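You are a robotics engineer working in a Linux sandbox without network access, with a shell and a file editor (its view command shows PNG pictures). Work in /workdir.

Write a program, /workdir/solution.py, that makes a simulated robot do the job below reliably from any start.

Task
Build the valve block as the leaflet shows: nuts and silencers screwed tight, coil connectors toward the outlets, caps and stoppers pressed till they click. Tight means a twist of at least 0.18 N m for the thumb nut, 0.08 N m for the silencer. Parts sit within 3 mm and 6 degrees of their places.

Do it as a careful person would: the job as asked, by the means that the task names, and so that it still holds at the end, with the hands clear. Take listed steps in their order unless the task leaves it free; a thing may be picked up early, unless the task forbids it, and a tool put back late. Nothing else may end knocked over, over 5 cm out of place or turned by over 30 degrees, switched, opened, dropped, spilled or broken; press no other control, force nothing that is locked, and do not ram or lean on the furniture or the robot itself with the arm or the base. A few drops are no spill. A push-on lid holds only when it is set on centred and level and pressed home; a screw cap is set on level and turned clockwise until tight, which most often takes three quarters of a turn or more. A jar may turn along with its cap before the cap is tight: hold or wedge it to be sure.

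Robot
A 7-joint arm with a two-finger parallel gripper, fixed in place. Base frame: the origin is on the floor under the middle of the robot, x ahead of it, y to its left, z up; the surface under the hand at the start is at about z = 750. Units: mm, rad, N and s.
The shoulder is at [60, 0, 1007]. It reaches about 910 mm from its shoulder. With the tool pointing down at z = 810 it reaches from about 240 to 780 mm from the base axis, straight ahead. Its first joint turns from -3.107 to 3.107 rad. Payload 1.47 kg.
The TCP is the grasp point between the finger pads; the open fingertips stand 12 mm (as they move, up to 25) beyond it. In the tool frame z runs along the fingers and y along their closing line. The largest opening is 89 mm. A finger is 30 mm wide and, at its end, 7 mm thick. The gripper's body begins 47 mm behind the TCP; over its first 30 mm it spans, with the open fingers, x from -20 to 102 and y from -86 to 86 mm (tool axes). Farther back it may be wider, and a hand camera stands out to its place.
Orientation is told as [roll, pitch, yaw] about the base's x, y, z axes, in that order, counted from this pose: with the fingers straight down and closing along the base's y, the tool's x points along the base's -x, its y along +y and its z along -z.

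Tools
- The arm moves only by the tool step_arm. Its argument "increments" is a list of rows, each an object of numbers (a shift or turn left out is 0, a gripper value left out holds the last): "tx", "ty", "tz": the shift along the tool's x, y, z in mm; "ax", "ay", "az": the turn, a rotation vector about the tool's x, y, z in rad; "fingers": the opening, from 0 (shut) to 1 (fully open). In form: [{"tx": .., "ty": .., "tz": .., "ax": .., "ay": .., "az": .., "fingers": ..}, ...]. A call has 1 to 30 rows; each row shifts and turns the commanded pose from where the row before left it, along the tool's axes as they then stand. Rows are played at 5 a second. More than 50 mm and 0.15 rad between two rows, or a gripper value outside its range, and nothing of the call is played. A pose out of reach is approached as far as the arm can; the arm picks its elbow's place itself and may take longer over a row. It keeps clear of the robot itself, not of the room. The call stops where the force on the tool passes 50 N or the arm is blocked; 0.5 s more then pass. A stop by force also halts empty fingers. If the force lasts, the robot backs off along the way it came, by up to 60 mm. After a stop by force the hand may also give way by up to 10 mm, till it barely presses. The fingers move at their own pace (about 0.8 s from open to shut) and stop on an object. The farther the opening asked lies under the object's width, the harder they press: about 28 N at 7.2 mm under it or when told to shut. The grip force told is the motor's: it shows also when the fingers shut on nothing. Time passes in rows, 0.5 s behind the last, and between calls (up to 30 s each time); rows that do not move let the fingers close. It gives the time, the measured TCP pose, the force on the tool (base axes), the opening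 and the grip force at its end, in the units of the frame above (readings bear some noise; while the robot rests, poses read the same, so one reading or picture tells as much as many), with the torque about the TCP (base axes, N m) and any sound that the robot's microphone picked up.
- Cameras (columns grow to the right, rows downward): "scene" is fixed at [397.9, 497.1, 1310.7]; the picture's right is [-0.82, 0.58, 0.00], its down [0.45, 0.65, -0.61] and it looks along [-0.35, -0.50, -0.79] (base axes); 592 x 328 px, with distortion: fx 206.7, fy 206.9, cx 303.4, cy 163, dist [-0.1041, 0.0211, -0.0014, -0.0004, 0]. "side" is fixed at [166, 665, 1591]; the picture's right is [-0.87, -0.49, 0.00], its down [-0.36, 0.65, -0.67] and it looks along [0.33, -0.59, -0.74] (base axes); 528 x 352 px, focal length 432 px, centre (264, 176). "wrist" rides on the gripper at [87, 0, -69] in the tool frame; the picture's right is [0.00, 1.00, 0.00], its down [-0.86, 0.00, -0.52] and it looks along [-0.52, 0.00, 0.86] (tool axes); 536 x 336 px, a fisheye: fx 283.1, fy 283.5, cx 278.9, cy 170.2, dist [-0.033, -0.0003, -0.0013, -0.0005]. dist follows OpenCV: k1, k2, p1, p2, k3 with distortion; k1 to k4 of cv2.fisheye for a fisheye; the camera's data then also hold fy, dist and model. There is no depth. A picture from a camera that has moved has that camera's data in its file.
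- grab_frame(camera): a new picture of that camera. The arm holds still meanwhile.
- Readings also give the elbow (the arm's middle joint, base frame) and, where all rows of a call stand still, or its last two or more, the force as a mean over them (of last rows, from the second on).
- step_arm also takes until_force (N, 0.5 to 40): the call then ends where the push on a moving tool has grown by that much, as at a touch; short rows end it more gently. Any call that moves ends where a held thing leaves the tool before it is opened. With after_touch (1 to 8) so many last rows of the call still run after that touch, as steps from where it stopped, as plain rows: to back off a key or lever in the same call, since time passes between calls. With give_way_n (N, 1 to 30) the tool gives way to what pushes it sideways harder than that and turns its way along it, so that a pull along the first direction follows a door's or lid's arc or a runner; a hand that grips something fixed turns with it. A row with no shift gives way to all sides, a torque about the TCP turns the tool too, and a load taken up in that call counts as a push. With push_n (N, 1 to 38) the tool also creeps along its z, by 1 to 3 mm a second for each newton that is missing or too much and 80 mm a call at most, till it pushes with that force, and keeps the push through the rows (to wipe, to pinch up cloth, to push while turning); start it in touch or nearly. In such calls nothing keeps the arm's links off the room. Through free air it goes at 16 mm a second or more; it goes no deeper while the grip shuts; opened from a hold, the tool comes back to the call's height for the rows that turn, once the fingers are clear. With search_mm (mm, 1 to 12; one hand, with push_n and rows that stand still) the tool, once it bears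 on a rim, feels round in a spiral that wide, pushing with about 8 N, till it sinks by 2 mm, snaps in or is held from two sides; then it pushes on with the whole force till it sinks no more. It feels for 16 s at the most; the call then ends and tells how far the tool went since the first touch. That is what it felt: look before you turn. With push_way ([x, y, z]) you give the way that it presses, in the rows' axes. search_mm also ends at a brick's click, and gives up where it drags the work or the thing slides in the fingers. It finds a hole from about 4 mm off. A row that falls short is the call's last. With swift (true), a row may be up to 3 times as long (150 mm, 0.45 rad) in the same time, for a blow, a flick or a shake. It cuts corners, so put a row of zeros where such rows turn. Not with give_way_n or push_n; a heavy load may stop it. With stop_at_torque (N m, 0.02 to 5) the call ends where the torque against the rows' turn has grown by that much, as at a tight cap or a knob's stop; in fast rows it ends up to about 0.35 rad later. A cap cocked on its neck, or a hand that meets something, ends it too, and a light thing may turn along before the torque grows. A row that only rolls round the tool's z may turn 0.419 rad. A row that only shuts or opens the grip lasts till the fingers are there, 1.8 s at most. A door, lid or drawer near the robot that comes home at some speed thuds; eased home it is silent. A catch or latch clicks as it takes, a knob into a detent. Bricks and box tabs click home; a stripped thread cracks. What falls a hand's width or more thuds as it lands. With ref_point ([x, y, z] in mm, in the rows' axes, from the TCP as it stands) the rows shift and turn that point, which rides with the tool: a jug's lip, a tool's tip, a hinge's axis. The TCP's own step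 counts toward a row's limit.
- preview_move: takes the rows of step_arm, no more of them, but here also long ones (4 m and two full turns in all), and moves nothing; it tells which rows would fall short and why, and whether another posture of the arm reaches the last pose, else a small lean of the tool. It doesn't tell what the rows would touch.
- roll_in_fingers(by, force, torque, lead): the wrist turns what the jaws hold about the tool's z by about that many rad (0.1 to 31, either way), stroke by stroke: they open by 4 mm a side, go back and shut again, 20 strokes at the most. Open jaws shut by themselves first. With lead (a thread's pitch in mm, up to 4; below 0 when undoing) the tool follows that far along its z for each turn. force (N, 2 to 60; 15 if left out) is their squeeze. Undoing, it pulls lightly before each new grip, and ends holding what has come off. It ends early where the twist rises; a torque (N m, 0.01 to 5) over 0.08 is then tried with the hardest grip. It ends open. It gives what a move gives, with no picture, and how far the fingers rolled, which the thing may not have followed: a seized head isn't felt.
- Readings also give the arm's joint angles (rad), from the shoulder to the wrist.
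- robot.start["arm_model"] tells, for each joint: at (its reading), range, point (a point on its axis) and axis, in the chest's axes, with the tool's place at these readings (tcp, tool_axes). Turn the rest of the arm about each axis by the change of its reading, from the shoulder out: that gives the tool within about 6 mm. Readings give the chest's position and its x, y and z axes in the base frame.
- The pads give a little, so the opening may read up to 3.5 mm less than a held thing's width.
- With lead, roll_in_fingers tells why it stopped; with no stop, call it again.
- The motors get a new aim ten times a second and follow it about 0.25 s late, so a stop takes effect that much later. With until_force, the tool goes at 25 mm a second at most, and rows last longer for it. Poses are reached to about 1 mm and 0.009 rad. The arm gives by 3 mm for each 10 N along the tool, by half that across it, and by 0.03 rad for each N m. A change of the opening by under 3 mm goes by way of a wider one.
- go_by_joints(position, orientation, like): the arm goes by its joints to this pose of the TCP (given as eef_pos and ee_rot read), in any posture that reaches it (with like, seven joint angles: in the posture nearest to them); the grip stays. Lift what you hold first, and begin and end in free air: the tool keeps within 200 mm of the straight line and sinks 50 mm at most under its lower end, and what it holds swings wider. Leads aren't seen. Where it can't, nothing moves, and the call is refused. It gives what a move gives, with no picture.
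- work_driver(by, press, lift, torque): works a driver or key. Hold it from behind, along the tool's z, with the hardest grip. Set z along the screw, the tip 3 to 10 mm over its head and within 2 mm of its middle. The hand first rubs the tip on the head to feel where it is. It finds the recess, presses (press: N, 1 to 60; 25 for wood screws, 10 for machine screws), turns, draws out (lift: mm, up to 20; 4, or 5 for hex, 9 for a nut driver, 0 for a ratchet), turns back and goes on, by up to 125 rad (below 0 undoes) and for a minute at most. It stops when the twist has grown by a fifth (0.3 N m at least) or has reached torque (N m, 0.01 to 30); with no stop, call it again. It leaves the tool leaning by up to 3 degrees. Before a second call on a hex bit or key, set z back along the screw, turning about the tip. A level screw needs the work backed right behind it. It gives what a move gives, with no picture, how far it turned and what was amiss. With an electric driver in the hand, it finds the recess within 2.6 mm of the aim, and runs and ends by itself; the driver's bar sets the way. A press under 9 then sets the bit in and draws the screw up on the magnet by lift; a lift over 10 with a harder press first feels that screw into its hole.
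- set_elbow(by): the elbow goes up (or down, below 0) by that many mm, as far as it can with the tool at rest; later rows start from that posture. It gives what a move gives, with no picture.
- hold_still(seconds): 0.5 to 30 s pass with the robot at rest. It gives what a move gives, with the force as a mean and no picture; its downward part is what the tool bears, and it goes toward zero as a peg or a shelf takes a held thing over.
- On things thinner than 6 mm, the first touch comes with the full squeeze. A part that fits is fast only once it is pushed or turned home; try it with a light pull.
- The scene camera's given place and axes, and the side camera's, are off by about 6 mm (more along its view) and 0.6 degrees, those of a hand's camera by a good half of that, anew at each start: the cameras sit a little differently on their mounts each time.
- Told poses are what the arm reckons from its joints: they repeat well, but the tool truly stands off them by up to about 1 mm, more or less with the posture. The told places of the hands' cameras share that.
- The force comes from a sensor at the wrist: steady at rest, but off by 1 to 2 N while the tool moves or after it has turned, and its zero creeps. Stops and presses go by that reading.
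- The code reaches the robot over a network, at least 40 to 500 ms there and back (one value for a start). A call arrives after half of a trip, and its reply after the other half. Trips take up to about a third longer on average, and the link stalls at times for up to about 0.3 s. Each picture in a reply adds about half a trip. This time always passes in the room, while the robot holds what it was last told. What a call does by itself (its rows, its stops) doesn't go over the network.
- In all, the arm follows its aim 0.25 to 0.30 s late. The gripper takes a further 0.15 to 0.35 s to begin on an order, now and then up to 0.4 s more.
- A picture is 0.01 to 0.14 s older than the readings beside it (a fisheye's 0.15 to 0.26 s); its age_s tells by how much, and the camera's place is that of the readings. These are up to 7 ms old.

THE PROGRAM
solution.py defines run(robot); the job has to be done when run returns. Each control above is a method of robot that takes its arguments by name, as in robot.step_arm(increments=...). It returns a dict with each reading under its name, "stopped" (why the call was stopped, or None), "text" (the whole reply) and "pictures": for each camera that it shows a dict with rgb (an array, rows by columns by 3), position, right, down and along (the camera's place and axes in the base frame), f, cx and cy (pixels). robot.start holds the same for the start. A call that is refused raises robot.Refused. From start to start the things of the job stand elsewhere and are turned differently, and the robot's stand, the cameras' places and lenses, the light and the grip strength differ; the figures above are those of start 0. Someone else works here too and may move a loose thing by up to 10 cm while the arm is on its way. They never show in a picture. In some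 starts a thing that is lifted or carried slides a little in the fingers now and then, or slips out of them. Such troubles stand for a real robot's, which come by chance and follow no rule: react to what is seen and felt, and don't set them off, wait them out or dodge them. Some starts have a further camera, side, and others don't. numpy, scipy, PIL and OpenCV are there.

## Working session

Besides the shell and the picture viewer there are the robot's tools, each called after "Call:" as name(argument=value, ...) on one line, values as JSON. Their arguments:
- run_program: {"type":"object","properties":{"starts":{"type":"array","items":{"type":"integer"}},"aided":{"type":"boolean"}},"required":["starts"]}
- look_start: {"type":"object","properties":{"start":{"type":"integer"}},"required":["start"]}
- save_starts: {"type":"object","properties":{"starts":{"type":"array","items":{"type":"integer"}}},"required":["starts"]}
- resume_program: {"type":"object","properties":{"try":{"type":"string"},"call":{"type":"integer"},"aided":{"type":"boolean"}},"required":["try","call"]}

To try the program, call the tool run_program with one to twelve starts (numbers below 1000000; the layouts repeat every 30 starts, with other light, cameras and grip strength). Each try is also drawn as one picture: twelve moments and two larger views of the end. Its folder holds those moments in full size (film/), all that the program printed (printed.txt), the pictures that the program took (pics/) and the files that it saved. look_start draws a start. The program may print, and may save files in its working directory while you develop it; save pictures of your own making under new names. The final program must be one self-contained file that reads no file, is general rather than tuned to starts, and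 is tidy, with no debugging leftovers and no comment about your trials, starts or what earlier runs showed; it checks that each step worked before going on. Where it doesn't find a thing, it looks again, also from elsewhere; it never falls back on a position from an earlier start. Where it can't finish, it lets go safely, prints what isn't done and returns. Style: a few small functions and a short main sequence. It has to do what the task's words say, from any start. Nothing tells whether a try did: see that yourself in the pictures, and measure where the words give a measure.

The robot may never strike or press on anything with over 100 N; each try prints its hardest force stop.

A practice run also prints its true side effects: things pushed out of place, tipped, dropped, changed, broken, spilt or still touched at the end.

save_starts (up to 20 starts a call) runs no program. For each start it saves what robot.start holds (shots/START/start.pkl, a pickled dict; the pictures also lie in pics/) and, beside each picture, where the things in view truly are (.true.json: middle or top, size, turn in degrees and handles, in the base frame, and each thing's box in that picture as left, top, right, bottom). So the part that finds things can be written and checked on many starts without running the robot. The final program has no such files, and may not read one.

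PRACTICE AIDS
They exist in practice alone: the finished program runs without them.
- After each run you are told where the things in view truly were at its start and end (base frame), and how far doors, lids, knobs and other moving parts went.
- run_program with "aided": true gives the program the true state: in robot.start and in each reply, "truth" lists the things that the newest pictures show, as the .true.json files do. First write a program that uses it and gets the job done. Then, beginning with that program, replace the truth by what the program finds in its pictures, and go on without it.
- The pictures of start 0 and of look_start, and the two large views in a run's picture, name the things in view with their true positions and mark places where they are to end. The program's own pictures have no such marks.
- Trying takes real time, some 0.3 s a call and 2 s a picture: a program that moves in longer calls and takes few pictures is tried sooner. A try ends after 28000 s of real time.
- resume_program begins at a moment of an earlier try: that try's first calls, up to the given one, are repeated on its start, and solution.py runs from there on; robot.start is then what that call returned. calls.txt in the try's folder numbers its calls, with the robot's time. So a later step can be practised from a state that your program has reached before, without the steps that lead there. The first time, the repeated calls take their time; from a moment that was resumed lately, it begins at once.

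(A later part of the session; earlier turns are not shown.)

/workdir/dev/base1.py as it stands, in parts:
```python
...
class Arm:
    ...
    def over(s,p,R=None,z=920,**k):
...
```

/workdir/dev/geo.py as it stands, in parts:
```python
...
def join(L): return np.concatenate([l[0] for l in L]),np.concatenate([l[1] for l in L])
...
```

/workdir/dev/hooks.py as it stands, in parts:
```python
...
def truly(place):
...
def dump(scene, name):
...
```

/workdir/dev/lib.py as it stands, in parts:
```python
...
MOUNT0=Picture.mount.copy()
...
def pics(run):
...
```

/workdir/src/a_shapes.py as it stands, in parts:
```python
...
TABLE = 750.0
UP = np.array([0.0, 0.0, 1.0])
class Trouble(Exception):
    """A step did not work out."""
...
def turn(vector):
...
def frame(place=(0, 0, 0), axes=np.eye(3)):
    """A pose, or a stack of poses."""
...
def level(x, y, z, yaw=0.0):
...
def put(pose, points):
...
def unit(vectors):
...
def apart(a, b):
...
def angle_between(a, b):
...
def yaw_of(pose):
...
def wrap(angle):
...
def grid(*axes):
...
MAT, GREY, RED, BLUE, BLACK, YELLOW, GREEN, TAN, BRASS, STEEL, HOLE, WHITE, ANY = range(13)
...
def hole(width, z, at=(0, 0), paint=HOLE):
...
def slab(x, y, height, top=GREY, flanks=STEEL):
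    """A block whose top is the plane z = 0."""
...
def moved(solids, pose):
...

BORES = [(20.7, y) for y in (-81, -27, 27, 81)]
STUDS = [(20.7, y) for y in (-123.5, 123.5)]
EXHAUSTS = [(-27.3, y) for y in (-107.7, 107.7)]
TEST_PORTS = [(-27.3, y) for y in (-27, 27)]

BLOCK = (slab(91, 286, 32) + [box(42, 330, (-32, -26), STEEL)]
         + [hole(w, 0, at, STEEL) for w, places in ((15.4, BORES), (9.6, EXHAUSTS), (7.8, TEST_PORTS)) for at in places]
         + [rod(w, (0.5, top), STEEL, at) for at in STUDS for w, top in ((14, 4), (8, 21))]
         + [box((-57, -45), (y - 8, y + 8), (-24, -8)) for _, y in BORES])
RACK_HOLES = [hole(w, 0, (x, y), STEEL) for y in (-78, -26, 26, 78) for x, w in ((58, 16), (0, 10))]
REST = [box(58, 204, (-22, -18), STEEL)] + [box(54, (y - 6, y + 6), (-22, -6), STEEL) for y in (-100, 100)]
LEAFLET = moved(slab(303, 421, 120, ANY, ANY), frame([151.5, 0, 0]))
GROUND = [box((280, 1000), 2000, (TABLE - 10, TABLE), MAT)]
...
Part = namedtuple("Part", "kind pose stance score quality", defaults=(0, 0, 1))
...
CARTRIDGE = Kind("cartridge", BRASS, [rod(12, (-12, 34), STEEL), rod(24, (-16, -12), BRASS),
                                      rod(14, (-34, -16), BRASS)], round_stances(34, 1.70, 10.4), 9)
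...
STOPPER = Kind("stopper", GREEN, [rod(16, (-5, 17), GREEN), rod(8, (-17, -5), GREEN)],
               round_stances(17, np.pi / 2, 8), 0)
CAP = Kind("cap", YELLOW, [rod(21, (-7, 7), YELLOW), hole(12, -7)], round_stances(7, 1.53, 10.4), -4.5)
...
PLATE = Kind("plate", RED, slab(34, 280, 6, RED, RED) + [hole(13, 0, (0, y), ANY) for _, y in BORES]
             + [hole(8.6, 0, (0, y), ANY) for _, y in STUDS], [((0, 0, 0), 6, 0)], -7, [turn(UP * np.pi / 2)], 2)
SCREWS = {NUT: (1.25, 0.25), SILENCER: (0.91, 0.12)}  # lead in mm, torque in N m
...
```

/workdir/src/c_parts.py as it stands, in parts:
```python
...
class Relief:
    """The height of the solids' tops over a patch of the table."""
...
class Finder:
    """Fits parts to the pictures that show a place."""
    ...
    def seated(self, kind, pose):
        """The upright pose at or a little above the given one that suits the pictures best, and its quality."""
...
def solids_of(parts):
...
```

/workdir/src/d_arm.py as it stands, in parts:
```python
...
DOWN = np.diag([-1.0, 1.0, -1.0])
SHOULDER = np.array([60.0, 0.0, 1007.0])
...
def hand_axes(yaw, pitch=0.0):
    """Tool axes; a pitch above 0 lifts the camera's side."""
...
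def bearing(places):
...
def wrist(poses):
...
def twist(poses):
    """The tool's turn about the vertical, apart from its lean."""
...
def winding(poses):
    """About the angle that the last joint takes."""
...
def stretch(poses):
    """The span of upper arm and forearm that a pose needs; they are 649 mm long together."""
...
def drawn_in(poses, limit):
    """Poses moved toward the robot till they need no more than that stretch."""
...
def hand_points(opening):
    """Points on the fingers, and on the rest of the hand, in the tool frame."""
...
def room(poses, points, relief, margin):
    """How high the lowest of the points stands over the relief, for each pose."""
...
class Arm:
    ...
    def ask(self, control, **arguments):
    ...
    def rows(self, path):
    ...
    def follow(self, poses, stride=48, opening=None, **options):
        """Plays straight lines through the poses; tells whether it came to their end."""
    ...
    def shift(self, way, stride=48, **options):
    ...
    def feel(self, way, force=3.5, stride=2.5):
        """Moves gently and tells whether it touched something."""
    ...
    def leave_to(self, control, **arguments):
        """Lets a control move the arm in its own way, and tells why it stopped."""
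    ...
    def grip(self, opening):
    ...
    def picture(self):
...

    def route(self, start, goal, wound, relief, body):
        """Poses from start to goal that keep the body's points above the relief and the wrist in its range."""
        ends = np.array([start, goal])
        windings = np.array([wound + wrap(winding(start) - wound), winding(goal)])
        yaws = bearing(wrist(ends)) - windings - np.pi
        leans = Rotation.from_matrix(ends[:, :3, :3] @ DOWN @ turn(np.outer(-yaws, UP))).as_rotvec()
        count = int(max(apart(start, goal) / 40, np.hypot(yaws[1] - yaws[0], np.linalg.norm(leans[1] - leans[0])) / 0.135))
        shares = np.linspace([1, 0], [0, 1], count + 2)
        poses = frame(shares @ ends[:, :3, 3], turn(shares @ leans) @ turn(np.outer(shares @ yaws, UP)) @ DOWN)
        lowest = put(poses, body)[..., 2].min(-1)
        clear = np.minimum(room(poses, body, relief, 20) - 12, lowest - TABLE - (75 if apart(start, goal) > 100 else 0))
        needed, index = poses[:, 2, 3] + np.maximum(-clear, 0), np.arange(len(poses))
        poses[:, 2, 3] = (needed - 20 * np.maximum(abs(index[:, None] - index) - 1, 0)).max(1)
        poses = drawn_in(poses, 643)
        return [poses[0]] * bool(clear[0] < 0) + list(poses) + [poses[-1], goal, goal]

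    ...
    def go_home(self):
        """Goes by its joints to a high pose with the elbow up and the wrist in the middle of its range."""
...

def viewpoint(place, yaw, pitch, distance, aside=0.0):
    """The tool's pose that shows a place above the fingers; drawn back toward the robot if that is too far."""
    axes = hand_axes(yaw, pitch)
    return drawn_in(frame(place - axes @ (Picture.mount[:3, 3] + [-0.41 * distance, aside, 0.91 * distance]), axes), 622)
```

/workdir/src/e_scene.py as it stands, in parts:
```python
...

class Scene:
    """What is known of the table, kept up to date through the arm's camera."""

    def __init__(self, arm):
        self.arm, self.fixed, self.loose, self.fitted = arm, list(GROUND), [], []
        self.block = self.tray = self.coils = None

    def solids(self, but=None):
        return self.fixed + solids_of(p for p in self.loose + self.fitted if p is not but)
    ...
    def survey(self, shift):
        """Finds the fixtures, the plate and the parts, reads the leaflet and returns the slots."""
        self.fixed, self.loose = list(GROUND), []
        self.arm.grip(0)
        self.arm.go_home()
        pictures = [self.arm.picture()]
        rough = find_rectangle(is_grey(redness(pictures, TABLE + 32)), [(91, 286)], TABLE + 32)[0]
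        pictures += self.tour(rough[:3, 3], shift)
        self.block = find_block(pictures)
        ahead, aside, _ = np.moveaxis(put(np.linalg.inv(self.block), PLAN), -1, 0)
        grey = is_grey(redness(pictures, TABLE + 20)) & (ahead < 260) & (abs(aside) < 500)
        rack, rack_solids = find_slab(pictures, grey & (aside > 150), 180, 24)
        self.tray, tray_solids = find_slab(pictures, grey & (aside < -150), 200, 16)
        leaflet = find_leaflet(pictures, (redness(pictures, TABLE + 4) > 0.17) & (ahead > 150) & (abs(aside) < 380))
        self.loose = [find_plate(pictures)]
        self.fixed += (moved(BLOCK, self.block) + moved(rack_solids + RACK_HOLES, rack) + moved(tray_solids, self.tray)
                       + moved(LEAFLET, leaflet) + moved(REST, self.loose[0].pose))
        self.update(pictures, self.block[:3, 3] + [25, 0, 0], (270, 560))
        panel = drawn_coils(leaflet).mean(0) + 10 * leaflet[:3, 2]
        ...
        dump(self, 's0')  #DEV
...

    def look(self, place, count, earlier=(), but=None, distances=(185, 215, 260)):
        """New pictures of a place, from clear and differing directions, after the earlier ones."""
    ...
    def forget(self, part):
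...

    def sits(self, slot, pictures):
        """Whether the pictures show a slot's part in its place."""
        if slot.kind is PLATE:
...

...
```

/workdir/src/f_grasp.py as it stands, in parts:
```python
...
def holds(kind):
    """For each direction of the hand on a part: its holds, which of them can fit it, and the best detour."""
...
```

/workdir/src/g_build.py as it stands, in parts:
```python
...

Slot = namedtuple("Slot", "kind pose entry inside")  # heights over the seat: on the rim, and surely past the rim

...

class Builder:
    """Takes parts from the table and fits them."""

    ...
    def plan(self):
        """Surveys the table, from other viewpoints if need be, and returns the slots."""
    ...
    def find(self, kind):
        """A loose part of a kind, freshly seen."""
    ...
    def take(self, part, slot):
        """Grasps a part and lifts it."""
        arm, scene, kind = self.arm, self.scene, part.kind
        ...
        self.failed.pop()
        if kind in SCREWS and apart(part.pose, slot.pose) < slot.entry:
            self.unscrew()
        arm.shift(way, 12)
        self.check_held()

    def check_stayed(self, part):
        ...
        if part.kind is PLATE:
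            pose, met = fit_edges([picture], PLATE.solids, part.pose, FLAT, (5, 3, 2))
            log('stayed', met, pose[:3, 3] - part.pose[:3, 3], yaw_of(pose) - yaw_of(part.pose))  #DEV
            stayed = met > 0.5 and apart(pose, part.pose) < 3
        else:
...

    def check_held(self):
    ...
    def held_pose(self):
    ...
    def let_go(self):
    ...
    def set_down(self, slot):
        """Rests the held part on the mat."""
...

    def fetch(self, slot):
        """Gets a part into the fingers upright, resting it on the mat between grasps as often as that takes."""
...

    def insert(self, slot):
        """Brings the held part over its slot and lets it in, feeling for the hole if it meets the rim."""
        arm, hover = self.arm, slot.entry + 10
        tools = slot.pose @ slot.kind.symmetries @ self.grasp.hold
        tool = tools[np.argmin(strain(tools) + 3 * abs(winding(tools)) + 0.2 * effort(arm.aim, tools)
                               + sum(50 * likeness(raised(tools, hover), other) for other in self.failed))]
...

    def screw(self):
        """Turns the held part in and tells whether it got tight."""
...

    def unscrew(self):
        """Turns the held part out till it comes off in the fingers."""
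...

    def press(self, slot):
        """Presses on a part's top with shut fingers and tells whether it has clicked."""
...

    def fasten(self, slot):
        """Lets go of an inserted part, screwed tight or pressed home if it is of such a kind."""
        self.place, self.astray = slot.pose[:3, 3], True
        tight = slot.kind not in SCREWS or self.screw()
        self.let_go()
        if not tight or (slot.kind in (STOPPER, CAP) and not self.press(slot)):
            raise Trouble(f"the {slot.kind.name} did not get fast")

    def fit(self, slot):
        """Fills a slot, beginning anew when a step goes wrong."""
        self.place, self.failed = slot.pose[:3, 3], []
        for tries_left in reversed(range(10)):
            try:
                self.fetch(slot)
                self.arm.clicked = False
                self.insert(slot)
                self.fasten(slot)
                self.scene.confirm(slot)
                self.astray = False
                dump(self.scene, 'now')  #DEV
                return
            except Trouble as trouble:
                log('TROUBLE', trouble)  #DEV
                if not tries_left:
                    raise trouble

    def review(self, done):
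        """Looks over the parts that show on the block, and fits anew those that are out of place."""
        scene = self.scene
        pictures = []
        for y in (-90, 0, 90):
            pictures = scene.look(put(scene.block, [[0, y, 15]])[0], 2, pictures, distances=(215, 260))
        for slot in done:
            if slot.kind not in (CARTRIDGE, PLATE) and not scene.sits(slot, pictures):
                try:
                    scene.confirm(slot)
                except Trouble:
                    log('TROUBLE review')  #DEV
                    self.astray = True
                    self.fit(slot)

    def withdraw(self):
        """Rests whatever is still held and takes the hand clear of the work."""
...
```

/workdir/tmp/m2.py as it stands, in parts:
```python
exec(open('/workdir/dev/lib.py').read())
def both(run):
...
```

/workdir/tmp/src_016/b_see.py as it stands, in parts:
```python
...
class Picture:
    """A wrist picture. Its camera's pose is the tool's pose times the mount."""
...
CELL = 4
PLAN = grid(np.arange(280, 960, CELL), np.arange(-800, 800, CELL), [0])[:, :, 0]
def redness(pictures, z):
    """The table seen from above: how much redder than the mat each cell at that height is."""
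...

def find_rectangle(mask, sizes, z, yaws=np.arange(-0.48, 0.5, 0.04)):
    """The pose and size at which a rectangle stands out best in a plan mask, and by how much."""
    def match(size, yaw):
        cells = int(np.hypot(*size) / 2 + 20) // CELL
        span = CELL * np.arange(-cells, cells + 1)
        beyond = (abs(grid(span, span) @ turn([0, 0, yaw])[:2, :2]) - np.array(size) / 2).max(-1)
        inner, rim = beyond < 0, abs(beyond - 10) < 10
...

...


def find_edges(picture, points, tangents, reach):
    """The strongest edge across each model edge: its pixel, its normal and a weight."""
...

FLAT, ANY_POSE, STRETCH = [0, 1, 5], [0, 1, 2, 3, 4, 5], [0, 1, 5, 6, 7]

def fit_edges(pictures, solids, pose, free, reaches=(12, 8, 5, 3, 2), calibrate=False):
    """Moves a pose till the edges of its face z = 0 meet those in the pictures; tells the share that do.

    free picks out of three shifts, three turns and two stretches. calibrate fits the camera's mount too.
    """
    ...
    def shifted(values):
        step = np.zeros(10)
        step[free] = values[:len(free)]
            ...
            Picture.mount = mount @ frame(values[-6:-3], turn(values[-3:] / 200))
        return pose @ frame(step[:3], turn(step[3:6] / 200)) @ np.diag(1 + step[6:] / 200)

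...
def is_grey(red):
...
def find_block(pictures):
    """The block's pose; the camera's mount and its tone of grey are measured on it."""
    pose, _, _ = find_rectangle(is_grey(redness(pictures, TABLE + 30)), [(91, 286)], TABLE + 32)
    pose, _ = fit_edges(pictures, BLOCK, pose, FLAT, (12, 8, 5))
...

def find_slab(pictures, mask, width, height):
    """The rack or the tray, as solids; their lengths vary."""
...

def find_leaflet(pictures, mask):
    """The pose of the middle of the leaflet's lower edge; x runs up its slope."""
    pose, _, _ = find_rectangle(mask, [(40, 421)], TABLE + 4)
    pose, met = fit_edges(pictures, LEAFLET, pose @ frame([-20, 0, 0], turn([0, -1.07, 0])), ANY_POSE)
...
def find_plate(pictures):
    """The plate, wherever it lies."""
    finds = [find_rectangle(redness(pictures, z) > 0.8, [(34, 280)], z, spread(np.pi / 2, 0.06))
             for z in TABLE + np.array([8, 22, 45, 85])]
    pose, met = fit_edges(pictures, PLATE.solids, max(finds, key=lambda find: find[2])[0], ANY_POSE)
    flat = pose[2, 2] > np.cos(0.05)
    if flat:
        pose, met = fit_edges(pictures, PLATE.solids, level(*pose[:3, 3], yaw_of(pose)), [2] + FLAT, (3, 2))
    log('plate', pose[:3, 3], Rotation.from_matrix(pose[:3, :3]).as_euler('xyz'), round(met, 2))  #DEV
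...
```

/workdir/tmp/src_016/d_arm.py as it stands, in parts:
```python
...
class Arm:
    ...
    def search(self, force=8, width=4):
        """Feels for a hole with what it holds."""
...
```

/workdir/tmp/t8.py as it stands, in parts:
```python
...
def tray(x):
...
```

```bash
cd /workdir; grep -E "\] slab.*231.99" runs/01[3-4]*/log.txt; r=$(grep -l -E "\] slab.*231.99" runs/01[3-4]*/log.txt); grep -E "\] (slab|block)" $r; ls $(dirname $r) $(dirname $r)/pics | head -30 | tr '\n' ' '; grep -E "\] (slab|block)" runs/014*/log.txt | wc -l; ls runs/012_start60/pics | head -20 | tr '\n' ' '
```

```text
runs/014_start99/log.txt:[39] slab [ 604.59 -476.05  766.  ] 0.038 (200, 230) [200.44 231.99] 0.65
[39] block [ 544.93 -199.86  782.  ] -0.001 0.933
[39] slab [580.07 100.04 774.  ] -0.0 (200, 230) [181.14 210.59] 0.9
[39] slab [ 604.59 -476.05  766.  ] 0.038 (200, 230) [200.44 231.99] 0.65
runs/014_start99: calls.txt film film.png log.txt pics pics.pkl printed.txt s0.pkl solution.py  runs/014_start99/pics: 000_scene.json 000_scene.png 000_side.json 000_side.png 000_wrist.json 000_wrist.png 005_wrist.json 005_wrist.png 009_wrist.json 009_wrist.png 012_wrist.json 012_wrist.png 016_wrist.json 016_wrist.png 019_wrist.json 019_wrist.png 023_wrist.json 023_wrist.png 36
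000_scene.json 000_scene.png 000_side.json 000_side.png 000_wrist.json 000_wrist.png 006_wrist.json 006_wrist.png 010_wrist.json 010_wrist.png 013_wrist.json 013_wrist.png 017_wrist.json 017_wrist.png 020_wrist.json 020_wrist.png 024_wrist.json 024_wrist.png 027_wrist.json 027_wrist.png 
```

```bash
cd /workdir; rm -rf tmp/src_017; cp -r src tmp/src_017; python3 - <<'E'
import re
def sub(f,a,b,n=1):
    s=open('src/'+f).read(); assert s.count(a)>=1,(f,a); assert n==0 or s.count(a)==n,(f,a,s.count(a)); open('src/'+f,'w').write(s.replace(a,b))
def between_(f,a,b,new):
    s=open('src/'+f).read(); i=s.index(a); j=s.index(b,i) if b else len(s); open('src/'+f,'w').write(s[:i]+new+s[j:])
# shapes
sub('a_shapes.py','BORES = [(20.7, y)','BORES = [(21, y)')
sub('a_shapes.py','[(20.7, y) for y in (-123.5, 123.5)]','[(21, y) for y in (-124, 124)]')
sub('a_shapes.py','[(-27.3, y) for y in (-107.7, 107.7)]','[(-27, y) for y in (-108, 108)]')
sub('a_shapes.py','[(-27.3, y) for y in (-27, 27)]','[(-27, y) for y in (-27, 27)]')
sub('a_shapes.py','slab(91, 286, 32)','slab(90.4, 284.5, 32)')
sub('a_shapes.py','RACK_HOLES = [hole(w, 0, (x, y), STEEL) for y in (-78, -26, 26, 78) for x, w in ((58, 16), (0, 10))]',
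 'RACK = slab(181, 210.5, 24) + [hole(w, 0, (x, y), STEEL) for y in (-78, -26, 26, 78) for x, w in ((58, 16), (0, 10))]\nTRAY = slab(200.5, 210, 16)')
# see
between_('b_see.py','def find_rectangle','def find_edges','''def find_rectangle(mask, size, z, yaws=np.arange(-0.48, 0.5, 0.04)):
    """The pose at which a rectangle stands out best in a plan mask, and by how much."""
    span = CELL * np.arange(-(np.hypot(*size) // 2 + 20) // CELL, (np.hypot(*size) // 2 + 20) // CELL + 1)
    matches = []
    for yaw in yaws:
        beyond = (abs(grid(span, span) @ turn([0, 0, yaw])[:2, :2]) - np.array(size) / 2).max(-1)
        inner, rim = beyond < 0, abs(beyond - 10) < 10
        contrast = cv2.filter2D(np.float32(mask), -1, np.float32(inner / inner.sum() - rim / rim.sum()))
        x, y, _ = PLAN.reshape(-1, 3)[contrast.argmax()]
        matches.append((level(x, y, z, yaw), contrast.max()))
    return max(matches, key=lambda match: match[1])


''')
sub('b_see.py','''    span = CELL * np.arange(-(np.hypot(*size) // 2 + 20) // CELL, (np.hypot(*size) // 2 + 20) // CELL + 1)
    matches = []
''','''    cells = int(np.hypot(*size) / 2 + 20) // CELL
    span, matches = CELL * np.arange(-cells, cells + 1), []
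''')
sub('b_see.py','FLAT, ANY_POSE, STRETCH = [0, 1, 5], [0, 1, 2, 3, 4, 5], [0, 1, 5, 6, 7]','FLAT, LEVEL, ANY_POSE = [0, 1, 5], [0, 1, 2, 5], [0, 1, 2, 3, 4, 5]')
sub('b_see.py','free picks out of three shifts, three turns and two stretches. calibrate','free picks out of three shifts and three turns. calibrate')
sub('b_see.py','step = np.zeros(10)','step = np.zeros(6)')
sub('b_see.py','turn(step[3:6] / 200)) @ np.diag(1 + step[6:] / 200)','turn(step[3:] / 200))')
sub('b_see.py','pose, _, _ = find_rectangle(is_grey(redness(pictures, TABLE + 30)), [(91, 286)], TABLE + 32)','pose, _ = find_rectangle(is_grey(redness(pictures, TABLE + 30)), (91, 286), TABLE + 32)')
between_('b_see.py','def find_slab','def find_leaflet','''def find_slab(pictures, mask, solids):
    """The pose of the rack or the tray."""
    pose, _ = find_rectangle(mask, 2 * solids[0].half[:2] + 10, TABLE + 2 * solids[0].half[2] + 0.3)
    pose, met = fit_edges(pictures, solids[:2], pose, FLAT, (16, 12, 8, 5, 3, 2))
    log('slab', pose[:3, 3], round(yaw_of(pose), 3), round(met, 2))  #DEV
    if met < 0.55:
        raise Trouble("the rack or the tray was not found")
    return pose


''')
sub('b_see.py','pose, _, _ = find_rectangle(mask, [(40, 421)], TABLE + 4)','pose, _ = find_rectangle(mask, (40, 421), TABLE + 4)')
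sub('b_see.py','> 0.8, [(34, 280)], z,','> 0.8, (34, 280), z,')
sub('b_see.py','key=lambda find: find[2])[0]','key=lambda find: find[1])[0]')
sub('b_see.py','[2] + FLAT, (3, 2))','LEVEL, (3, 2))')
# arm
between_('d_arm.py','    def route(self','def viewpoint','''    def route(self, goal, relief, body):
        """Poses up to a goal that keep the body's points above the relief and the wrist in its range."""
        ends, wound = np.array([self.aim, goal]), self.reading["joint angles"][6]
        windings = np.array([wound + wrap(winding(self.aim) - wound), winding(goal)])
        yaws = bearing(wrist(ends)) - windings - np.pi
        leans = Rotation.from_matrix(ends[:, :3, :3] @ DOWN @ turn(np.outer(-yaws, UP))).as_rotvec()
        length, angle = apart(*ends), np.hypot(yaws[1] - yaws[0], np.linalg.norm(leans[1] - leans[0]))
        shares = np.linspace([1, 0], [0, 1], int(max(length / 40, angle / 0.135)) + 2)
        poses = frame(shares @ ends[:, :3, 3], turn(shares @ leans) @ turn(np.outer(shares @ yaws, UP)) @ DOWN)
        lowest = put(poses, body)[..., 2].min(-1)
        clear = np.minimum(room(poses, body, relief, 20) - 12, lowest - TABLE - (75 if length > 100 else 0))
        needed, index = poses[:, 2, 3] + np.maximum(-clear, 0), np.arange(len(poses))
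        poses[:, 2, 3] = (needed - 20 * np.maximum(abs(index[:, None] - index) - 1, 0)).max(1)
        poses = drawn_in(poses, 643)
        return [poses[0]] * bool(clear[0] < 0) + list(poses) + [poses[-1], goal, goal]

    def in_reach(self, path):
        verdict = self.ask("preview_move", increments=self.rows(path[::-(len(path) // 30 + 1)][::-1]))
        if "every row is in reach" not in verdict: log('preview', len(path), verdict.get('text', str(verdict))[:300].replace('\\n', ' '), path[-1][:3, 3], stretch(path[-1]), winding(path[-1]))  #DEV
        return "every row is in reach" in verdict

    def straighten(self, goal, relief, body):
        """Rises over everything, then goes by its joints toward a goal, so that the elbow is on top again."""
        log('straighten', np.round(self.reading["joint angles"], 1))  #DEV
        if not any(self.follow(self.route(overhead(self.aim), relief, body)) for _ in range(3)):
            raise Trouble("the arm cannot rise")
        pose = overhead(goal)
        self.leave_to("go_by_joints", position=pose[:3, 3].tolist(), orientation=[0.0, 0.0, float(twist(pose))],
                      like=[float(bearing(pose[:3, 3])), 0, 0, 1.6, 0, 1.6, float(winding(pose))])

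    def travel(self, goal, solids, load=(), opening=None, then=()):
        """Goes to a pose over everything, if it and the poses that are to follow are in reach."""
        relief = Relief(solids, (550, 0), (550, 900), 5)
        body = np.concatenate([*hand_points(round(max(self.opening, opening or 0))), np.reshape(load, (-1, 3))])
        path = self.route(goal, relief, body)
        swivel = abs(self.reading["joint angles"][0] - bearing(wrist(self.pose)))
        if swivel > (2.0 if len(load) else 0.8) or not self.in_reach([*path, *then]):
            self.straighten(goal, relief, body)
            path = self.route(goal, relief, body)
            if not self.in_reach([*path, *then]):
                raise Trouble("a pose is out of reach")
        if apart(path[0], self.aim) > 5 and opening is not None:
            self.follow(path[:1])
        if not self.follow(path, opening=opening):
            raise Trouble("the arm was held up on its way")


def overhead(pose):
    """An upright pose high above the table, between the robot and a pose."""
    return frame(SHOULDER + 460 * unit((wrist(pose) - SHOULDER) * [1, 1, 0]) + 20 * UP, hand_axes(twist(pose)))


''')
# scene
sub('e_scene.py','''        self.arm.grip(0)
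        self.arm.go_home()
''','''        self.arm.travel(frame([580, 0, 1080], hand_axes(np.pi, 0.3)), GROUND, opening=0)
''')
sub('e_scene.py','[(91, 286)], TABLE + 32)[0]','(91, 286), TABLE + 32)[0]')
sub('e_scene.py','''        rack, rack_solids = find_slab(pictures, grey & (aside > 150), 180, 24)
        self.tray, tray_solids = find_slab(pictures, grey & (aside < -150), 200, 16)
''','''        rack = find_slab(pictures, grey & (aside > 150), RACK)
        self.tray = find_slab(pictures, grey & (aside < -150), TRAY)
''')
sub('e_scene.py','''        self.fixed += (moved(BLOCK, self.block) + moved(rack_solids + RACK_HOLES, rack) + moved(tray_solids, self.tray)
                       + moved(LEAFLET, leaflet) + moved(REST, self.loose[0].pose))
''','''        self.fixed += moved(BLOCK, self.block) + moved(RACK, rack) + moved(TRAY, self.tray)
        self.fixed += moved(LEAFLET, leaflet) + moved(REST, self.loose[0].pose)
''')
between_('e_scene.py','    def sits(self',None,'''    def shown_at(self, slot, pictures):
        """The part that the pictures show in or on a slot, if any."""
        if slot.kind is PLATE:
            pose, quality = fit_edges(pictures, PLATE.solids, slot.pose, LEVEL + [3], (8, 5, 3, 2))
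        else:
            others = [part for part in self.loose + self.fitted if not (part.kind is slot.kind and lodged(part.pose, slot))]
            finder = Finder(pictures, slot.pose[:3, 3], self.fixed + solids_of(others), solid_ground=False)
            pose, quality = finder.seated(slot.kind, slot.pose)
        log('SITS?', slot.kind.name, (pose - slot.pose)[:3, 3], 'turn', 0 if slot.kind.round else np.degrees(angle_between(pose, slot.pose)), 'q', quality, truly(slot.pose[:3, 3]))  #DEV
        return Part(slot.kind, pose, 0, 0, quality) if quality > (0.45 if slot.kind is PLATE else 0.1) else None

    def inspect(self, slot):
        """Looks at a slot from close by, twice if in doubt, and notes the part that is there as loose."""
        self.loose, self.fitted = ([part for part in parts if not (part.kind is slot.kind and lodged(part.pose, slot))]
                                   for parts in (self.loose, self.fitted))
        likely, pictures = Part(slot.kind, slot.pose), [self.arm.picture()]
        self.loose.append(likely)
        try:
            for _ in range(2):
                pictures = self.look(slot.pose[:3, 3], 2, pictures, but=likely)
                part = self.shown_at(slot, pictures)
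                if sits(part, slot):
                    break
        finally:
            self.forget(likely)
        self.loose += [part] if part else []
        return part
''')
E
cat > tmp/t1.py <<'E'
exec(open('/workdir/dev/lib.py').read())
VERB=False
for run in sorted(glob.glob('runs/01[467]_*')):
    V=pics(run)[:11]; Picture.mount=MOUNT0.copy()
    block=find_block(V)
    ahead, aside, _ = np.moveaxis(put(np.linalg.inv(block), PLAN), -1, 0)
    grey = is_grey(redness(V, TABLE + 20)) & (ahead < 260) & (abs(aside) < 500)
    out=[]
    log=lambda *a: out.append(a[1:])
    try:
        find_slab(V, grey & (aside > 150), RACK); find_slab(V, grey & (aside < -150), TRAY)
    except Trouble as t: print(t)
    log=lambda *a: None
    print(run[5:],block[:2,3].round(1),*[(str(o[0][:2].round(1)),float(o[1]),float(o[2])) for o in out])
E
python3 tmp/t1.py
```

```text
014_start101 [545.4 -50.8] ('[580.5 249.2]', -0.0, 0.88) ('[ 578.4 -362.8]', -0.069, 0.91)
014_start74 [545.  50.] ('[590.1 359.7]', 0.016, 0.85) ('[ 491.8 -285. ]', 0.44, 0.78)
014_start78 [545.1   0.3] ('[579.7 300.5]', 0.001, 0.91) ('[ 590.8 -291.8]', -0.058, 0.92)
014_start80 [545.  -50.1] ('[613.8 255.2]', -0.142, 0.93) ('[ 589.6 -350.1]', -0.0, 0.96)
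014_start85 [544.8  49.7] ('[580.2 349.5]', -0.002, 0.91) ('[ 530.2 -257.4]', 0.042, 0.92)
014_start86 [ 544.3 -201.3] ('[623.9 136.2]', -0.239, 0.98) ('[ 588.2 -501.2]', -0.002, 0.92)
014_start91 [545.7   0.6] ('[575.1 283.2]', -0.05, 0.97) ('[ 577.6 -277.2]', -0.047, 0.93)
014_start92 [594.6  50.1] ('[629.3 349.6]', -0.0, 0.91) ('[ 631.6 -231.3]', -0.03, 0.96)
014_start93 [594.7  -0.5] ('[629.9 299.2]', -0.001, 0.96) ('[ 639.  -300.1]', -0.001, 0.98)
014_start94 [ 544.4 -198.9] ('[550.5 123.5]', -0.0, 0.98) ('[ 589.3 -498.4]', 0.002, 0.9)
014_start97 [595.1  -0.1] ('[630.2 300.1]', -0.001, 0.91) ('[ 679.4 -303.2]', 0.133, 0.95)
014_start99 [ 545.1 -200. ] ('[580. 100.]', -0.0, 0.92) ('[ 604.9 -487.3]', 0.038, 0.93)
016_start0 [544.7   0.3] ('[589.8 286.2]', 0.075, 0.89) ('[ 616.  -288.6]', -0.227, 0.85)
016_start10 [544.2  -1. ] ('[567.2 294.3]', -0.026, 0.91) ('[ 599.  -291.2]', 0.067, 0.89)
016_start14 [544.   49.9] ('[589.2 359. ]', 0.014, 0.9) ('[ 490.3 -284.6]', 0.44, 0.93)
016_start17 [545.3  99.5] ('[580.5 399.6]', 0.0, 0.98) ('[ 590.1 -200.6]', -0.001, 0.91)
016_start21 [595.   -0.8] ('[630.4 298.9]', -0.002, 0.94) ('[ 639.2 -300.6]', -0.002, 0.99)
016_start26 [ 545.3 -199.7] ('[623.8 138. ]', -0.236, 0.91) ('[ 589.8 -499.4]', 0.0, 0.92)
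016_start27 [545.7 100.3] ('[580.6 400.3]', -0.0, 0.92) ('[ 590.4 -199.8]', -0.001, 0.97)
016_start5 [544.9 100. ] ('[579.8 400.1]', 0.001, 0.89) ('[ 577.4 -187.3]', -0.039, 0.95)
017_start120 [545.2   0.1] ('[590.7 286.1]', 0.074, 0.93) ('[ 616.5 -289.4]', -0.228, 0.89)
017_start122 [594.8  49.7] ('[629.9 349.2]', -0.002, 0.91) ('[ 631.4 -231.9]', -0.031, 0.94)
017_start123 [595.2   0.3] ('[630.  300.1]', 0.0, 0.95) ('[ 639.5 -299.7]', -0.0, 0.97)
017_start127 [594.9  -0.2] ('[630.1 299.9]', -0.002, 0.89) ('[ 678.5 -303.2]', 0.131, 0.94)
017_start129 [ 545.2 -200.1] ('[580.3  99.9]', 0.0, 0.92) ('[ 605.  -487.5]', 0.038, 0.93)
017_start130 [544.7  -0. ] ('[567.  295.7]', -0.024, 0.89) ('[ 600.1 -290.6]', 0.068, 0.9)
017_start131 [545.1 -50.3] ('[580.2 249.7]', -0.0, 0.94) ('[ 578.4 -362.7]', -0.068, 0.93)
017_start134 [545.3  49.5] ('[591.  359.2]', 0.014, 0.99) ('[ 491.7 -285.5]', 0.439, 0.92)
017_start136 [543.7  99.8] ('[559.5 402.5]', -0.02, 0.87) ('[ 556.8 -177.2]', -0.045, 0.9)
017_start140 [545.1 -49.6] ('[613.6 255.2]', -0.142, 0.96) ('[ 589.7 -349.3]', 0.001, 0.95)
017_start145 [545.1  50. ] ('[580.2 349.9]', -0.0, 0.93) ('[ 530.2 -257.2]', 0.042, 0.92)
017_start146 [ 544.7 -199. ] ('[622.9 138.7]', -0.235, 0.91) ('[ 589.3 -498.4]', 0.002, 0.92)
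```

```bash
cd /workdir; cat > tmp/ed.py <<'E'
def sub(f,a,b,n=1):
    s=open('/workdir/src/'+f).read(); assert s.count(a)>=1,(f,a); assert n==0 or s.count(a)==n,(f,a,s.count(a)); open('/workdir/src/'+f,'w').write(s.replace(a,b))
def between_(f,a,b,new):
    s=open('/workdir/src/'+f).read(); i=s.index(a); j=s.index(b,i) if b else len(s); open('/workdir/src/'+f,'w').write(s[:i]+new+s[j:])
E
python3 - <<'E'
exec(open('/workdir/tmp/ed.py').read())
between_('d_arm.py','    def straighten(self','    def travel','''    def straighten(self, goal, relief, body):
        """Rises over everything, then goes by its joints toward a goal, so that the elbow is on top again."""
        log('straighten', np.round(self.reading["joint angles"], 1))  #DEV
        high = overhead(bearing(wrist(self.aim)), 0.8 * self.reading["joint angles"][6])
        if not any(self.follow(self.route(high, relief, body)) for _ in range(3)):
            raise Trouble("the arm cannot rise")
        way, wound = float(bearing(wrist(goal))), float(winding(goal))
        high = overhead(way, wound)
        self.leave_to("go_by_joints", position=high[:3, 3].tolist(), orientation=[0, 0, float(twist(high))],
                      like=[way, 0, 0, 1.6, 0, 1.6, wound])

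''')
between_('d_arm.py','def overhead(pose)','def viewpoint','''def overhead(way, wound):
    """An upright pose high above the table, of that bearing and that winding."""
    return frame(SHOULDER + [460 * np.cos(way), 460 * np.sin(way), 20], hand_axes(way - wound - np.pi))


''')
s=open('/workdir/src/g_build.py').read()
i,j=s.index('Slot = namedtuple'),s.index('class Builder')
slot=s[i:j]; open('/workdir/src/g_build.py','w').write(s[:i]+s[j:])
sub('e_scene.py','class Scene:',slot+'''def over(part, slot):
    return part.kind is slot.kind and np.linalg.norm((part.pose - slot.pose)[:2, 3]) < 8


def lodged(pose, slot):
    """Whether a part in that pose is past the rim of a slot."""
    return apart(pose, slot.pose) < slot.inside + 1


def sits(part, slot):
    """Whether a part is in its place, as far as the camera can tell."""
    return part and apart(part.pose, slot.pose) < 4.5 and (part.kind.round or angle_between(part.pose, slot.pose) < 0.065)


class Scene:''')
sub('e_scene.py','[part for part in self.loose + self.fitted if not (part.kind is slot.kind and lodged(part.pose, slot))]','[part for part in self.loose + self.fitted if not over(part, slot)]')
sub('e_scene.py','''        self.loose, self.fitted = ([part for part in parts if not (part.kind is slot.kind and lodged(part.pose, slot))]
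                                   for parts in (self.loose, self.fitted))
''','''        self.loose, self.fitted = ([p for p in parts if not over(p, slot)] for parts in (self.loose, self.fitted))
''')
sub('e_scene.py','''        self.loose += [part] if part else []
        return part
''','''        self.loose += [part] if part else []
        return part

    def accept(self, part, slot):
        self.forget(part)
        self.fitted.append(Part(slot.kind, slot.pose))
''')
sub('g_build.py','"""Grasps a part and lifts it."""','"""Grasps a part and lifts it, unless it is in its slot."""')
sub('g_build.py','''        if kind in SCREWS and apart(part.pose, slot.pose) < slot.entry:
            self.unscrew()
        arm.shift(way, 12)
        self.check_held()
''','''        if not lodged(part.pose, slot):
            arm.shift(way, 12)
            self.check_held()
''')
sub('g_build.py','part.pose, FLAT, (5, 3, 2))','part.pose, LEVEL, (5, 3, 2))')
sub('g_build.py','stayed = met > 0.5 and apart(pose, part.pose) < 3','stayed = met > 0.4 and np.linalg.norm((pose - part.pose)[:2, 3]) < 4')
between_('g_build.py','    def fetch(self','    def insert','''    def fetch(self, slot, there):
        """Gets a part into the fingers upright, resting it on the mat between grasps as often as that takes."""
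        if there and lodged(there.pose, slot):
            self.take(there, slot)
            if self.grasp.direct:
                return
        for _ in range(6):
            if self.grasp:
                self.set_down(slot)
            self.take(self.find(slot.kind), slot)
            if self.grasp.direct:
                return
        raise Trouble(f"no {slot.kind.name} could be brought upright")

''')
sub('g_build.py','''        arm, hover = self.arm, slot.entry + 10
''','''        arm, hover = self.arm, slot.entry + 10
        arm.clicked = False
''')
between_('g_build.py','    def unscrew(self','    def press','')
sub('g_build.py','    def screw(self):','''    def reseat(self, slot):
        """Turns a held part that is in its slot already the right way, and pushes it down."""
        held = self.held_pose()
        axes = min(slot.pose @ slot.kind.symmetries, key=lambda pose: angle_between(pose, held))[:3, :3]
        self.arm.follow([frame(held[:3, 3], axes) @ self.grasp.hold] * 2)
        self.arm.feel(UP * -(slot.inside + 3))

    def screw(self):''')
between_('g_build.py','    def fasten(self','    def withdraw','''    def fasten(self, slot):
        """Lets go of an inserted part, screwed tight or pressed home if it is of such a kind; tells if it is fast."""
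        self.place, self.astray = slot.pose[:3, 3], True
        tight = slot.kind not in SCREWS or self.screw()
        self.let_go()
        return self.press(slot) if slot.kind in (STOPPER, CAP) else tight

    def fit(self, slot, fast=False):
        """Works on a slot till its part is seen to sit fast in it, beginning anew when a step goes wrong."""
        self.place, self.astray, self.failed = slot.pose[:3, 3], fast, []
        tried, reason = fast, f"a {slot.kind.name} does not sit fast in its place"
        for _ in range(12):
            try:
                there = self.scene.inspect(slot) if tried and not self.grasp else None
                if fast and sits(there, slot):
                    dump(self.scene, 'now')  #DEV
                    return self.scene.accept(there, slot)
                if tried and not self.grasp: log('TROUBLE redo', fast, bool(there))  #DEV
                fast = False
                self.fetch(slot, there)
                tried = True
                (self.reseat if lodged(self.held_pose(), slot) else self.insert)(slot)
                fast = self.fasten(slot)
            except Trouble as trouble:
                log('TROUBLE', trouble)  #DEV
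                reason = trouble
        raise Trouble(reason)

    def review(self, done):
        """Looks over the parts that show on the block, and fits anew those that are out of place."""
        scene, pictures = self.scene, []
        for y in (-90, 0, 90):
            pictures = scene.look(put(scene.block, [[0, y, 15]])[0], 2, pictures, distances=(215, 260))
        for slot in done:
            if slot.kind not in (CARTRIDGE, PLATE) and not sits(scene.shown_at(slot, pictures), slot):
                log('TROUBLE review')  #DEV
                self.fit(slot, fast=True)

''')
E
python3 dev/build.py; python3 -c "import solution" && rm -f log.txt pics.pkl; dev/v.sh 017_start123 150 | grep -E "grasp cap|refit cap|rest|TROUBLE|set down|hold cap" | tail -52 | head -44
```

```text
1596 lines
[1327] set down [0.19 0.4  0.  ]
[1341] refit cap [ 490.13 -160.47  760.4 ] moved [0.13 0.27 0.  ] st 1 q 0.64 TRUE coil cap [490.0, -161.0, 760.0] y5.0 t85
[1341] grasp cap cost 119.718 w 21.0 33.0 direct False lean 57.663 stretch 546.235 wind -2.411
[1351] rest [ 490.   -160.74  757.  ] lean -30.0 drop 6.742 stretch 328.151 wind -1.821
[1355] hold cap true off [ 0.18  0.13 -0.44] tilt 1
[1358] set down [-0.2   0.06 -0.98]
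[1366] refit cap [ 487.99 -160.36  757.  ] moved [-2.01  0.38  0.  ] st 0 q 0.678 TRUE coil cap [488.0, -161.0, 757.0] y-30.0 t0
[1366] grasp cap cost 17.502 w 21.0 33.0 direct True lean 0.0 stretch 381.442 wind -1.667
[1378] hold cap true off [-0.26 -0.48  0.1 ] tilt 0
[1399] refit cap [ 495.27 -266.07  757.  ] moved [ 0.74 -0.3   0.  ] st 0 q 0.645 TRUE coil cap [495.0, -266.0, 757.0] y54.0 t0
[1399] grasp cap cost 17.448 w 21.0 33.0 direct True lean -0.0 stretch 434.493 wind -0.025
[1411] TROUBLE the fingers do not hold the cap
[1443] refit cap [ 496.39 -110.71  757.  ] moved [0.09 0.49 0.  ] st 2 q 0.723 TRUE coil cap [496.0, -111.0, 757.0] y112.0 t180
[1443] grasp cap cost 221.87 w 21.0 33.0 direct False lean 60.0 stretch 305.099 wind 1.455
[1452] rest [ 470.   -246.74  760.4 ] lean -32.337 drop 6.877 stretch 523.33 wind 0.641
[1458] hold cap true off [ 0.24 -0.2  -0.35] tilt 87
[1461] set down [ 0.09 -0.59 -1.18]
[1475] refit cap [ 464.21 -227.56  757.  ] moved [-5.79 19.18 -3.4 ] st 2 q 0.733 TRUE coil cap [464.0, -227.0, 757.0] y98.0 t180
[1475] grasp cap cost 221.844 w 21.0 33.0 direct False lean 60.0 stretch 342.907 wind 1.572
[1484] rest [ 470.   -246.74  760.4 ] lean -32.337 drop 6.855 stretch 523.901 wind 0.641
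[1489] hold cap true off [ 0.2  -0.06  0.63] tilt 88
[1493] set down [ 0.25 -0.51 -0.88]
[1506] refit cap [ 464.88 -223.64  757.  ] moved [-5.12 23.1  -3.4 ] st 2 q 0.721 TRUE coil cap [465.0, -223.0, 757.0] y102.0 t180
[1506] grasp cap cost 221.845 w 21.0 33.0 direct False lean 60.0 stretch 343.286 wind 1.58
[1515] rest [ 490.   -146.74  760.4 ] lean -32.337 drop 7.552 stretch 516.083 wind 0.493
[1520] hold cap true off [-0.39 -0.65  0.51] tilt 87
[1524] set down [-0.04 -0.24 -1.08]
[1537] refit cap [ 475.17 -126.85  757.  ] moved [-14.83  19.89  -3.4 ] st 2 q 0.732 TRUE coil cap [475.0, -127.0, 757.0] y122.0 t180
[1537] grasp cap cost 221.831 w 21.0 33.0 direct False lean 60.0 stretch 335.794 wind 1.69
[1547] rest [ 470.   -246.74  760.4 ] lean -32.337 drop 7.725 stretch 523.953 wind 0.641
[1553] hold cap true off [ 0.18 -0.32  0.74] tilt 88
[1556] set down [-0.26 -0.24 -0.98]
[1570] refit cap [ 463.54 -234.22  757.  ] moved [-6.46 12.52 -3.4 ] st 2 q 0.724 TRUE coil cap [464.0, -234.0, 757.0] y164.0 t180
[1570] grasp cap cost 221.973 w 21.0 33.0 direct False lean 60.0 stretch 292.669 wind 1.267
[1579] rest [ 470.   -246.74  760.4 ] lean -32.337 drop 7.183 stretch 523.809 wind 0.641
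[1585] hold cap true off [-0.05 -0.4  -0.34] tilt 88
[1588] set down [ 0.77 -0.02 -0.88]
[1604] refit cap [ 470.27 -246.86  760.4 ] moved [ 0.27 -0.13  0.  ] st 1 q 0.617 TRUE coil cap [470.0, -247.0, 760.0] y-170.0 t90
[1604] grasp cap cost 121.357 w 21.0 33.0 direct False lean 57.663 stretch 310.383 wind 1.298
[1615] TROUBLE no cap could be brought upright
[1615] rest [ 470.   -246.74  757.  ] lean -30.0 drop 8.106 stretch 513.708 wind 0.652
[1619] hold cap true off [-0.09 -0.03  0.4 ] tilt 2
[1623] set down [-0.39  0.08 -0.88]
[1630] refit cap [ 471.37 -248.7   757.  ] moved [ 1.37 -1.97  0.  ] st 0 q 0.69 TRUE coil cap [471.0, -248.0, 757.0] y-135.0 t0
```

```bash
cd /workdir; cat > tmp/r1.py <<'E'
import re,glob,sys,collections,numpy as np
D=collections.defaultdict(list)
for f in sorted(sum([glob.glob(a+'/log.txt') for a in sys.argv[1:]],[])):
    L=[l for l in open(f) if l[0]=='[' and not re.search('] (seed|gone|plate|straighten)',l)]; st=None
    for i,l in enumerate(L):
        m=re.match(r'\[\d+\] refit (.*?) \[.*st (\S+)',l)
        if m: kind,st=m[1].replace('blue ','').replace('black ',''),m[2]
        m=re.match(r'\[\d+\] rest \[(.*?)\] lean (\S+) drop (\S+)',l)
        if m:
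            n=next((x for x in L[i+1:i+6] if 'refit' in x or 'TROUBLE' in x),'')
            k=re.search(r'moved \[(.*?)\] st (\S+)',n)
            D[kind,st,round(float(m[1].split()[2])-750)].append(f"{float(m[2]):.0f}/{float(m[3]):.0f}>"+(f"{k[2]}({np.linalg.norm(np.array(k[1].split(),float)):.0f})" if k else 'T'))
for k in sorted(D): print(k,' '.join(D[k]))
E
python3 tmp/r1.py 'runs/01[67]*'; grep -n -E "^(3[0-9][0-9]|[4-9][0-9][0-9])\b" runs/017_start123/calls.txt | awk 'NR%25==0' | cut -c1-120 | tail -32
```

```text
('cap', '0', 7) 30/0>0(0) 40/0>0(2) 30/0>0(0) 20/0>0(1) 10/0>0(1) 20/0>0(1) 50/0>0(1) 10/0>0(1) 30/0>0(1) 10/0>0(1) 30/0>0(1) 40/0>0(1)
('cap', '1', 7) -30/7>0(2) -30/8>0(2)
('cap', '1', 10) -8/0>1(0)
('cap', '2', 10) -32/7>2(20) -32/7>2(24) -32/8>2(25) -32/8>2(14) -32/7>1(0)
('cartridge', '0', 34) 30/0>0(1) 30/0>0(1) 30/0>0(1) 40/0>0(1) 30/0>0(0) 30/0>0(1) 10/0>T -20/0>0(1) 30/0>0(1) 30/0>0(1) 30/0>0(1) 20/0>0(1) 40/0>0(0) 30/0>0(1) 20/0>0(1) 30/0>0(1) 30/0>0(1) 40/0>0(1) 20/0>0(0) 40/0>0(1) 0/0>0(7) 0/0>0(7) 20/0>0(1)
('cartridge', '1', 10) -7/0>1(6) 3/0>T 13/0>1(1) -3/0>1(1) 13/0>1(0)
('cartridge', '1', 34) -50/0>0(1) -50/0>0(1) -50/0>T -50/0>0(0) -50/0>0(1) -50/0>0(0) -50/0>0(1) 60/0>0(1) -50/0>0(0) -50/0>0(3)
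('cartridge', 'None', 34) 0/0>0(0) 0/0>0(0) -30/0>0(0) 30/0>T
('coil', '0', 15) 30/0>0(3) 20/0>0(1) -40/0>0(2) 30/0>0(3) 50/0>T 50/0>0(1) 20/0>0(0) 0/0>0(1) 30/0>0(1) 10/0>0(1) 40/0>0(1) 20/0>0(2) 30/0>0(1) 30/0>0(1) 50/0>0(4) 30/0>0(1)
('coil', '1', 15) -40/0>0(2) -40/0>0(2) 50/0>T 50/0>0(1) 60/0>0(1) -40/0>0(1) -40/1>0(1)
('coil', '2', 15) 60/0>0(1) 50/0>T 0/0>T -40/0>T -40/0>T -40/0>1(1) 0/0>2(1) -40/0>1(1)
('coil', 'None', 15) -20/0>0(1) 10/0>0(0) -20/0>0(1)
('plate', '0', 6) 0/2>0(2)
('plate', 'None', 6) 0/2>0(1) 0/1>T 0/2>0(2) 0/0>0(2) 0/2>0(2)
('silencer', '0', 18) 10/0>0(1) 20/0>0(1) 20/0>0(0) 20/0>0(1) -20/0>0(1) 10/0>0(0) 20/0>0(1) 10/0>0(1)
('silencer', '1', 9) 9/0>1(1) -9/0>1(2) 9/0>1(1) 1/0>1(1) 1/0>1(1)
('silencer', '1', 18) -40/0>0(0) 50/0>0(0) -40/0>0(1) -40/0>0(1)
('silencer', 'None', 18) -20/0>0(1) 60/0>0(0) -20/0>0(1)
('stopper', '0', 17) 20/0>0(1) 40/0>0(0) 10/0>0(1) 0/0>0(1) 20/0>0(2) 30/0>0(0)
('stopper', '1', 17) -40/0>0(1)
('thumb nut', '0', 8) 0/0>0(3) 0/0>0(0) 0/0>0(1) 0/0>0(5) 0/0>0(2) 0/0>0(1) 0/0>T
('thumb nut', '2', 14) -30/5>0(23) -30/5>0(26)
324:324 406.2 s preview_move
349:349 437.7 s grab_frame
374:374 607.9 s step_arm
399:399 633.0 s grab_frame
424:424 663.9 s preview_move
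449:449 835.1 s grab_frame
474:474 930.5 s preview_move
499:499 1030.6 s step_arm
524:524 1060.0 s step_arm
549:549 1090.9 s step_arm
574:574 1118.5 s preview_move
599:599 1152.1 s grab_frame
624:624 1191.0 s step_arm
649:649 1228.9 s step_arm
674:674 1259.9 s step_arm
699:699 1287.7 s grab_frame
724:724 1326.6 s step_arm
749:749 1359.6 s step_arm
774:774 1388.8 s grab_frame
799:799 1413.3 s preview_move
824:824 1450.0 s step_arm
849:849 1482.7 s step_arm
874:874 1515.0 s step_arm
899:899 1548.7 s preview_move
924:924 1584.8 s step_arm
949:949 1619.5 s grab_frame
974:974 1651.9 s step_arm
999:999 1680.2 s step_arm
```

```bash
cd /workdir; cat dev/build.py; cat > tmp/x_cap.py <<'E'
def run(robot):
    b = Builder(robot); plan = b.plan(); slot = plan[-1]
    base = list(CAP.stances)
    def mode(goal, tilt):
        h = 10.5 * np.sin(tilt) + 7 * abs(np.cos(tilt))
        CAP.stances = [(base[0][0], 7, 0 if goal == 0 else 2), (base[1][0], base[1][1], 5), (base[2][0], 7, 2 if goal == 0 else 0), ((0, tilt, 0), h, 1)]
        holds.cache_clear()
    b.place = np.array([500., slot.pose[1, 3] - 200, 760])
    goal, tilts, n = 2, [1.8, 1.9, 1.8, 1.7, 1.9, 1.8, 1.7], 0
    for step in range(26):
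        try:
            part = b.find(CAP)
            st = part.stance
            if st == 3: part = part._replace(stance=1)
            if st == goal: goal = 2 - goal
            if st == 2: n += 1
            if n > len(tilts): break
            mode(goal, tilts[n - 1] if goal == 0 else 1.35)
            log('EXP stance', st, 'goal', goal, 'tilt', CAP.stances[3][0][1])
            b.failed = []
            b.take(part._replace(stance=1), slot); b.set_down(slot)
            CAP.stances = base
        except Trouble as t:
            log('TROUBLE', t); CAP.stances = base
    b.withdraw()
E
python3 dev/build.py tmp/x_cap.py
```

```text
import sys,glob
final=len(sys.argv)>1 and sys.argv[1]=='final'
files=sorted(glob.glob('/workdir/src/[a-z]_*.py'))
s=''.join(open(f).read() for f in files)
if final: s=''.join(l for l in s.splitlines(True) if '#DEV' not in l)
else:
    s=s.replace('from collections import namedtuple','import os\nos.environ["OPENBLAS_NUM_THREADS"]="1"\nfrom collections import namedtuple',1)
    s+='\n\n'+open('/workdir/dev/hooks.py').read()
    if len(sys.argv)>1: s+='\n'+open(sys.argv[1]).read()
compile(s,'solution.py','exec'); open('/workdir/solution.py','w').write(s); print(len(s.splitlines()),'lines')
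1622 lines
```

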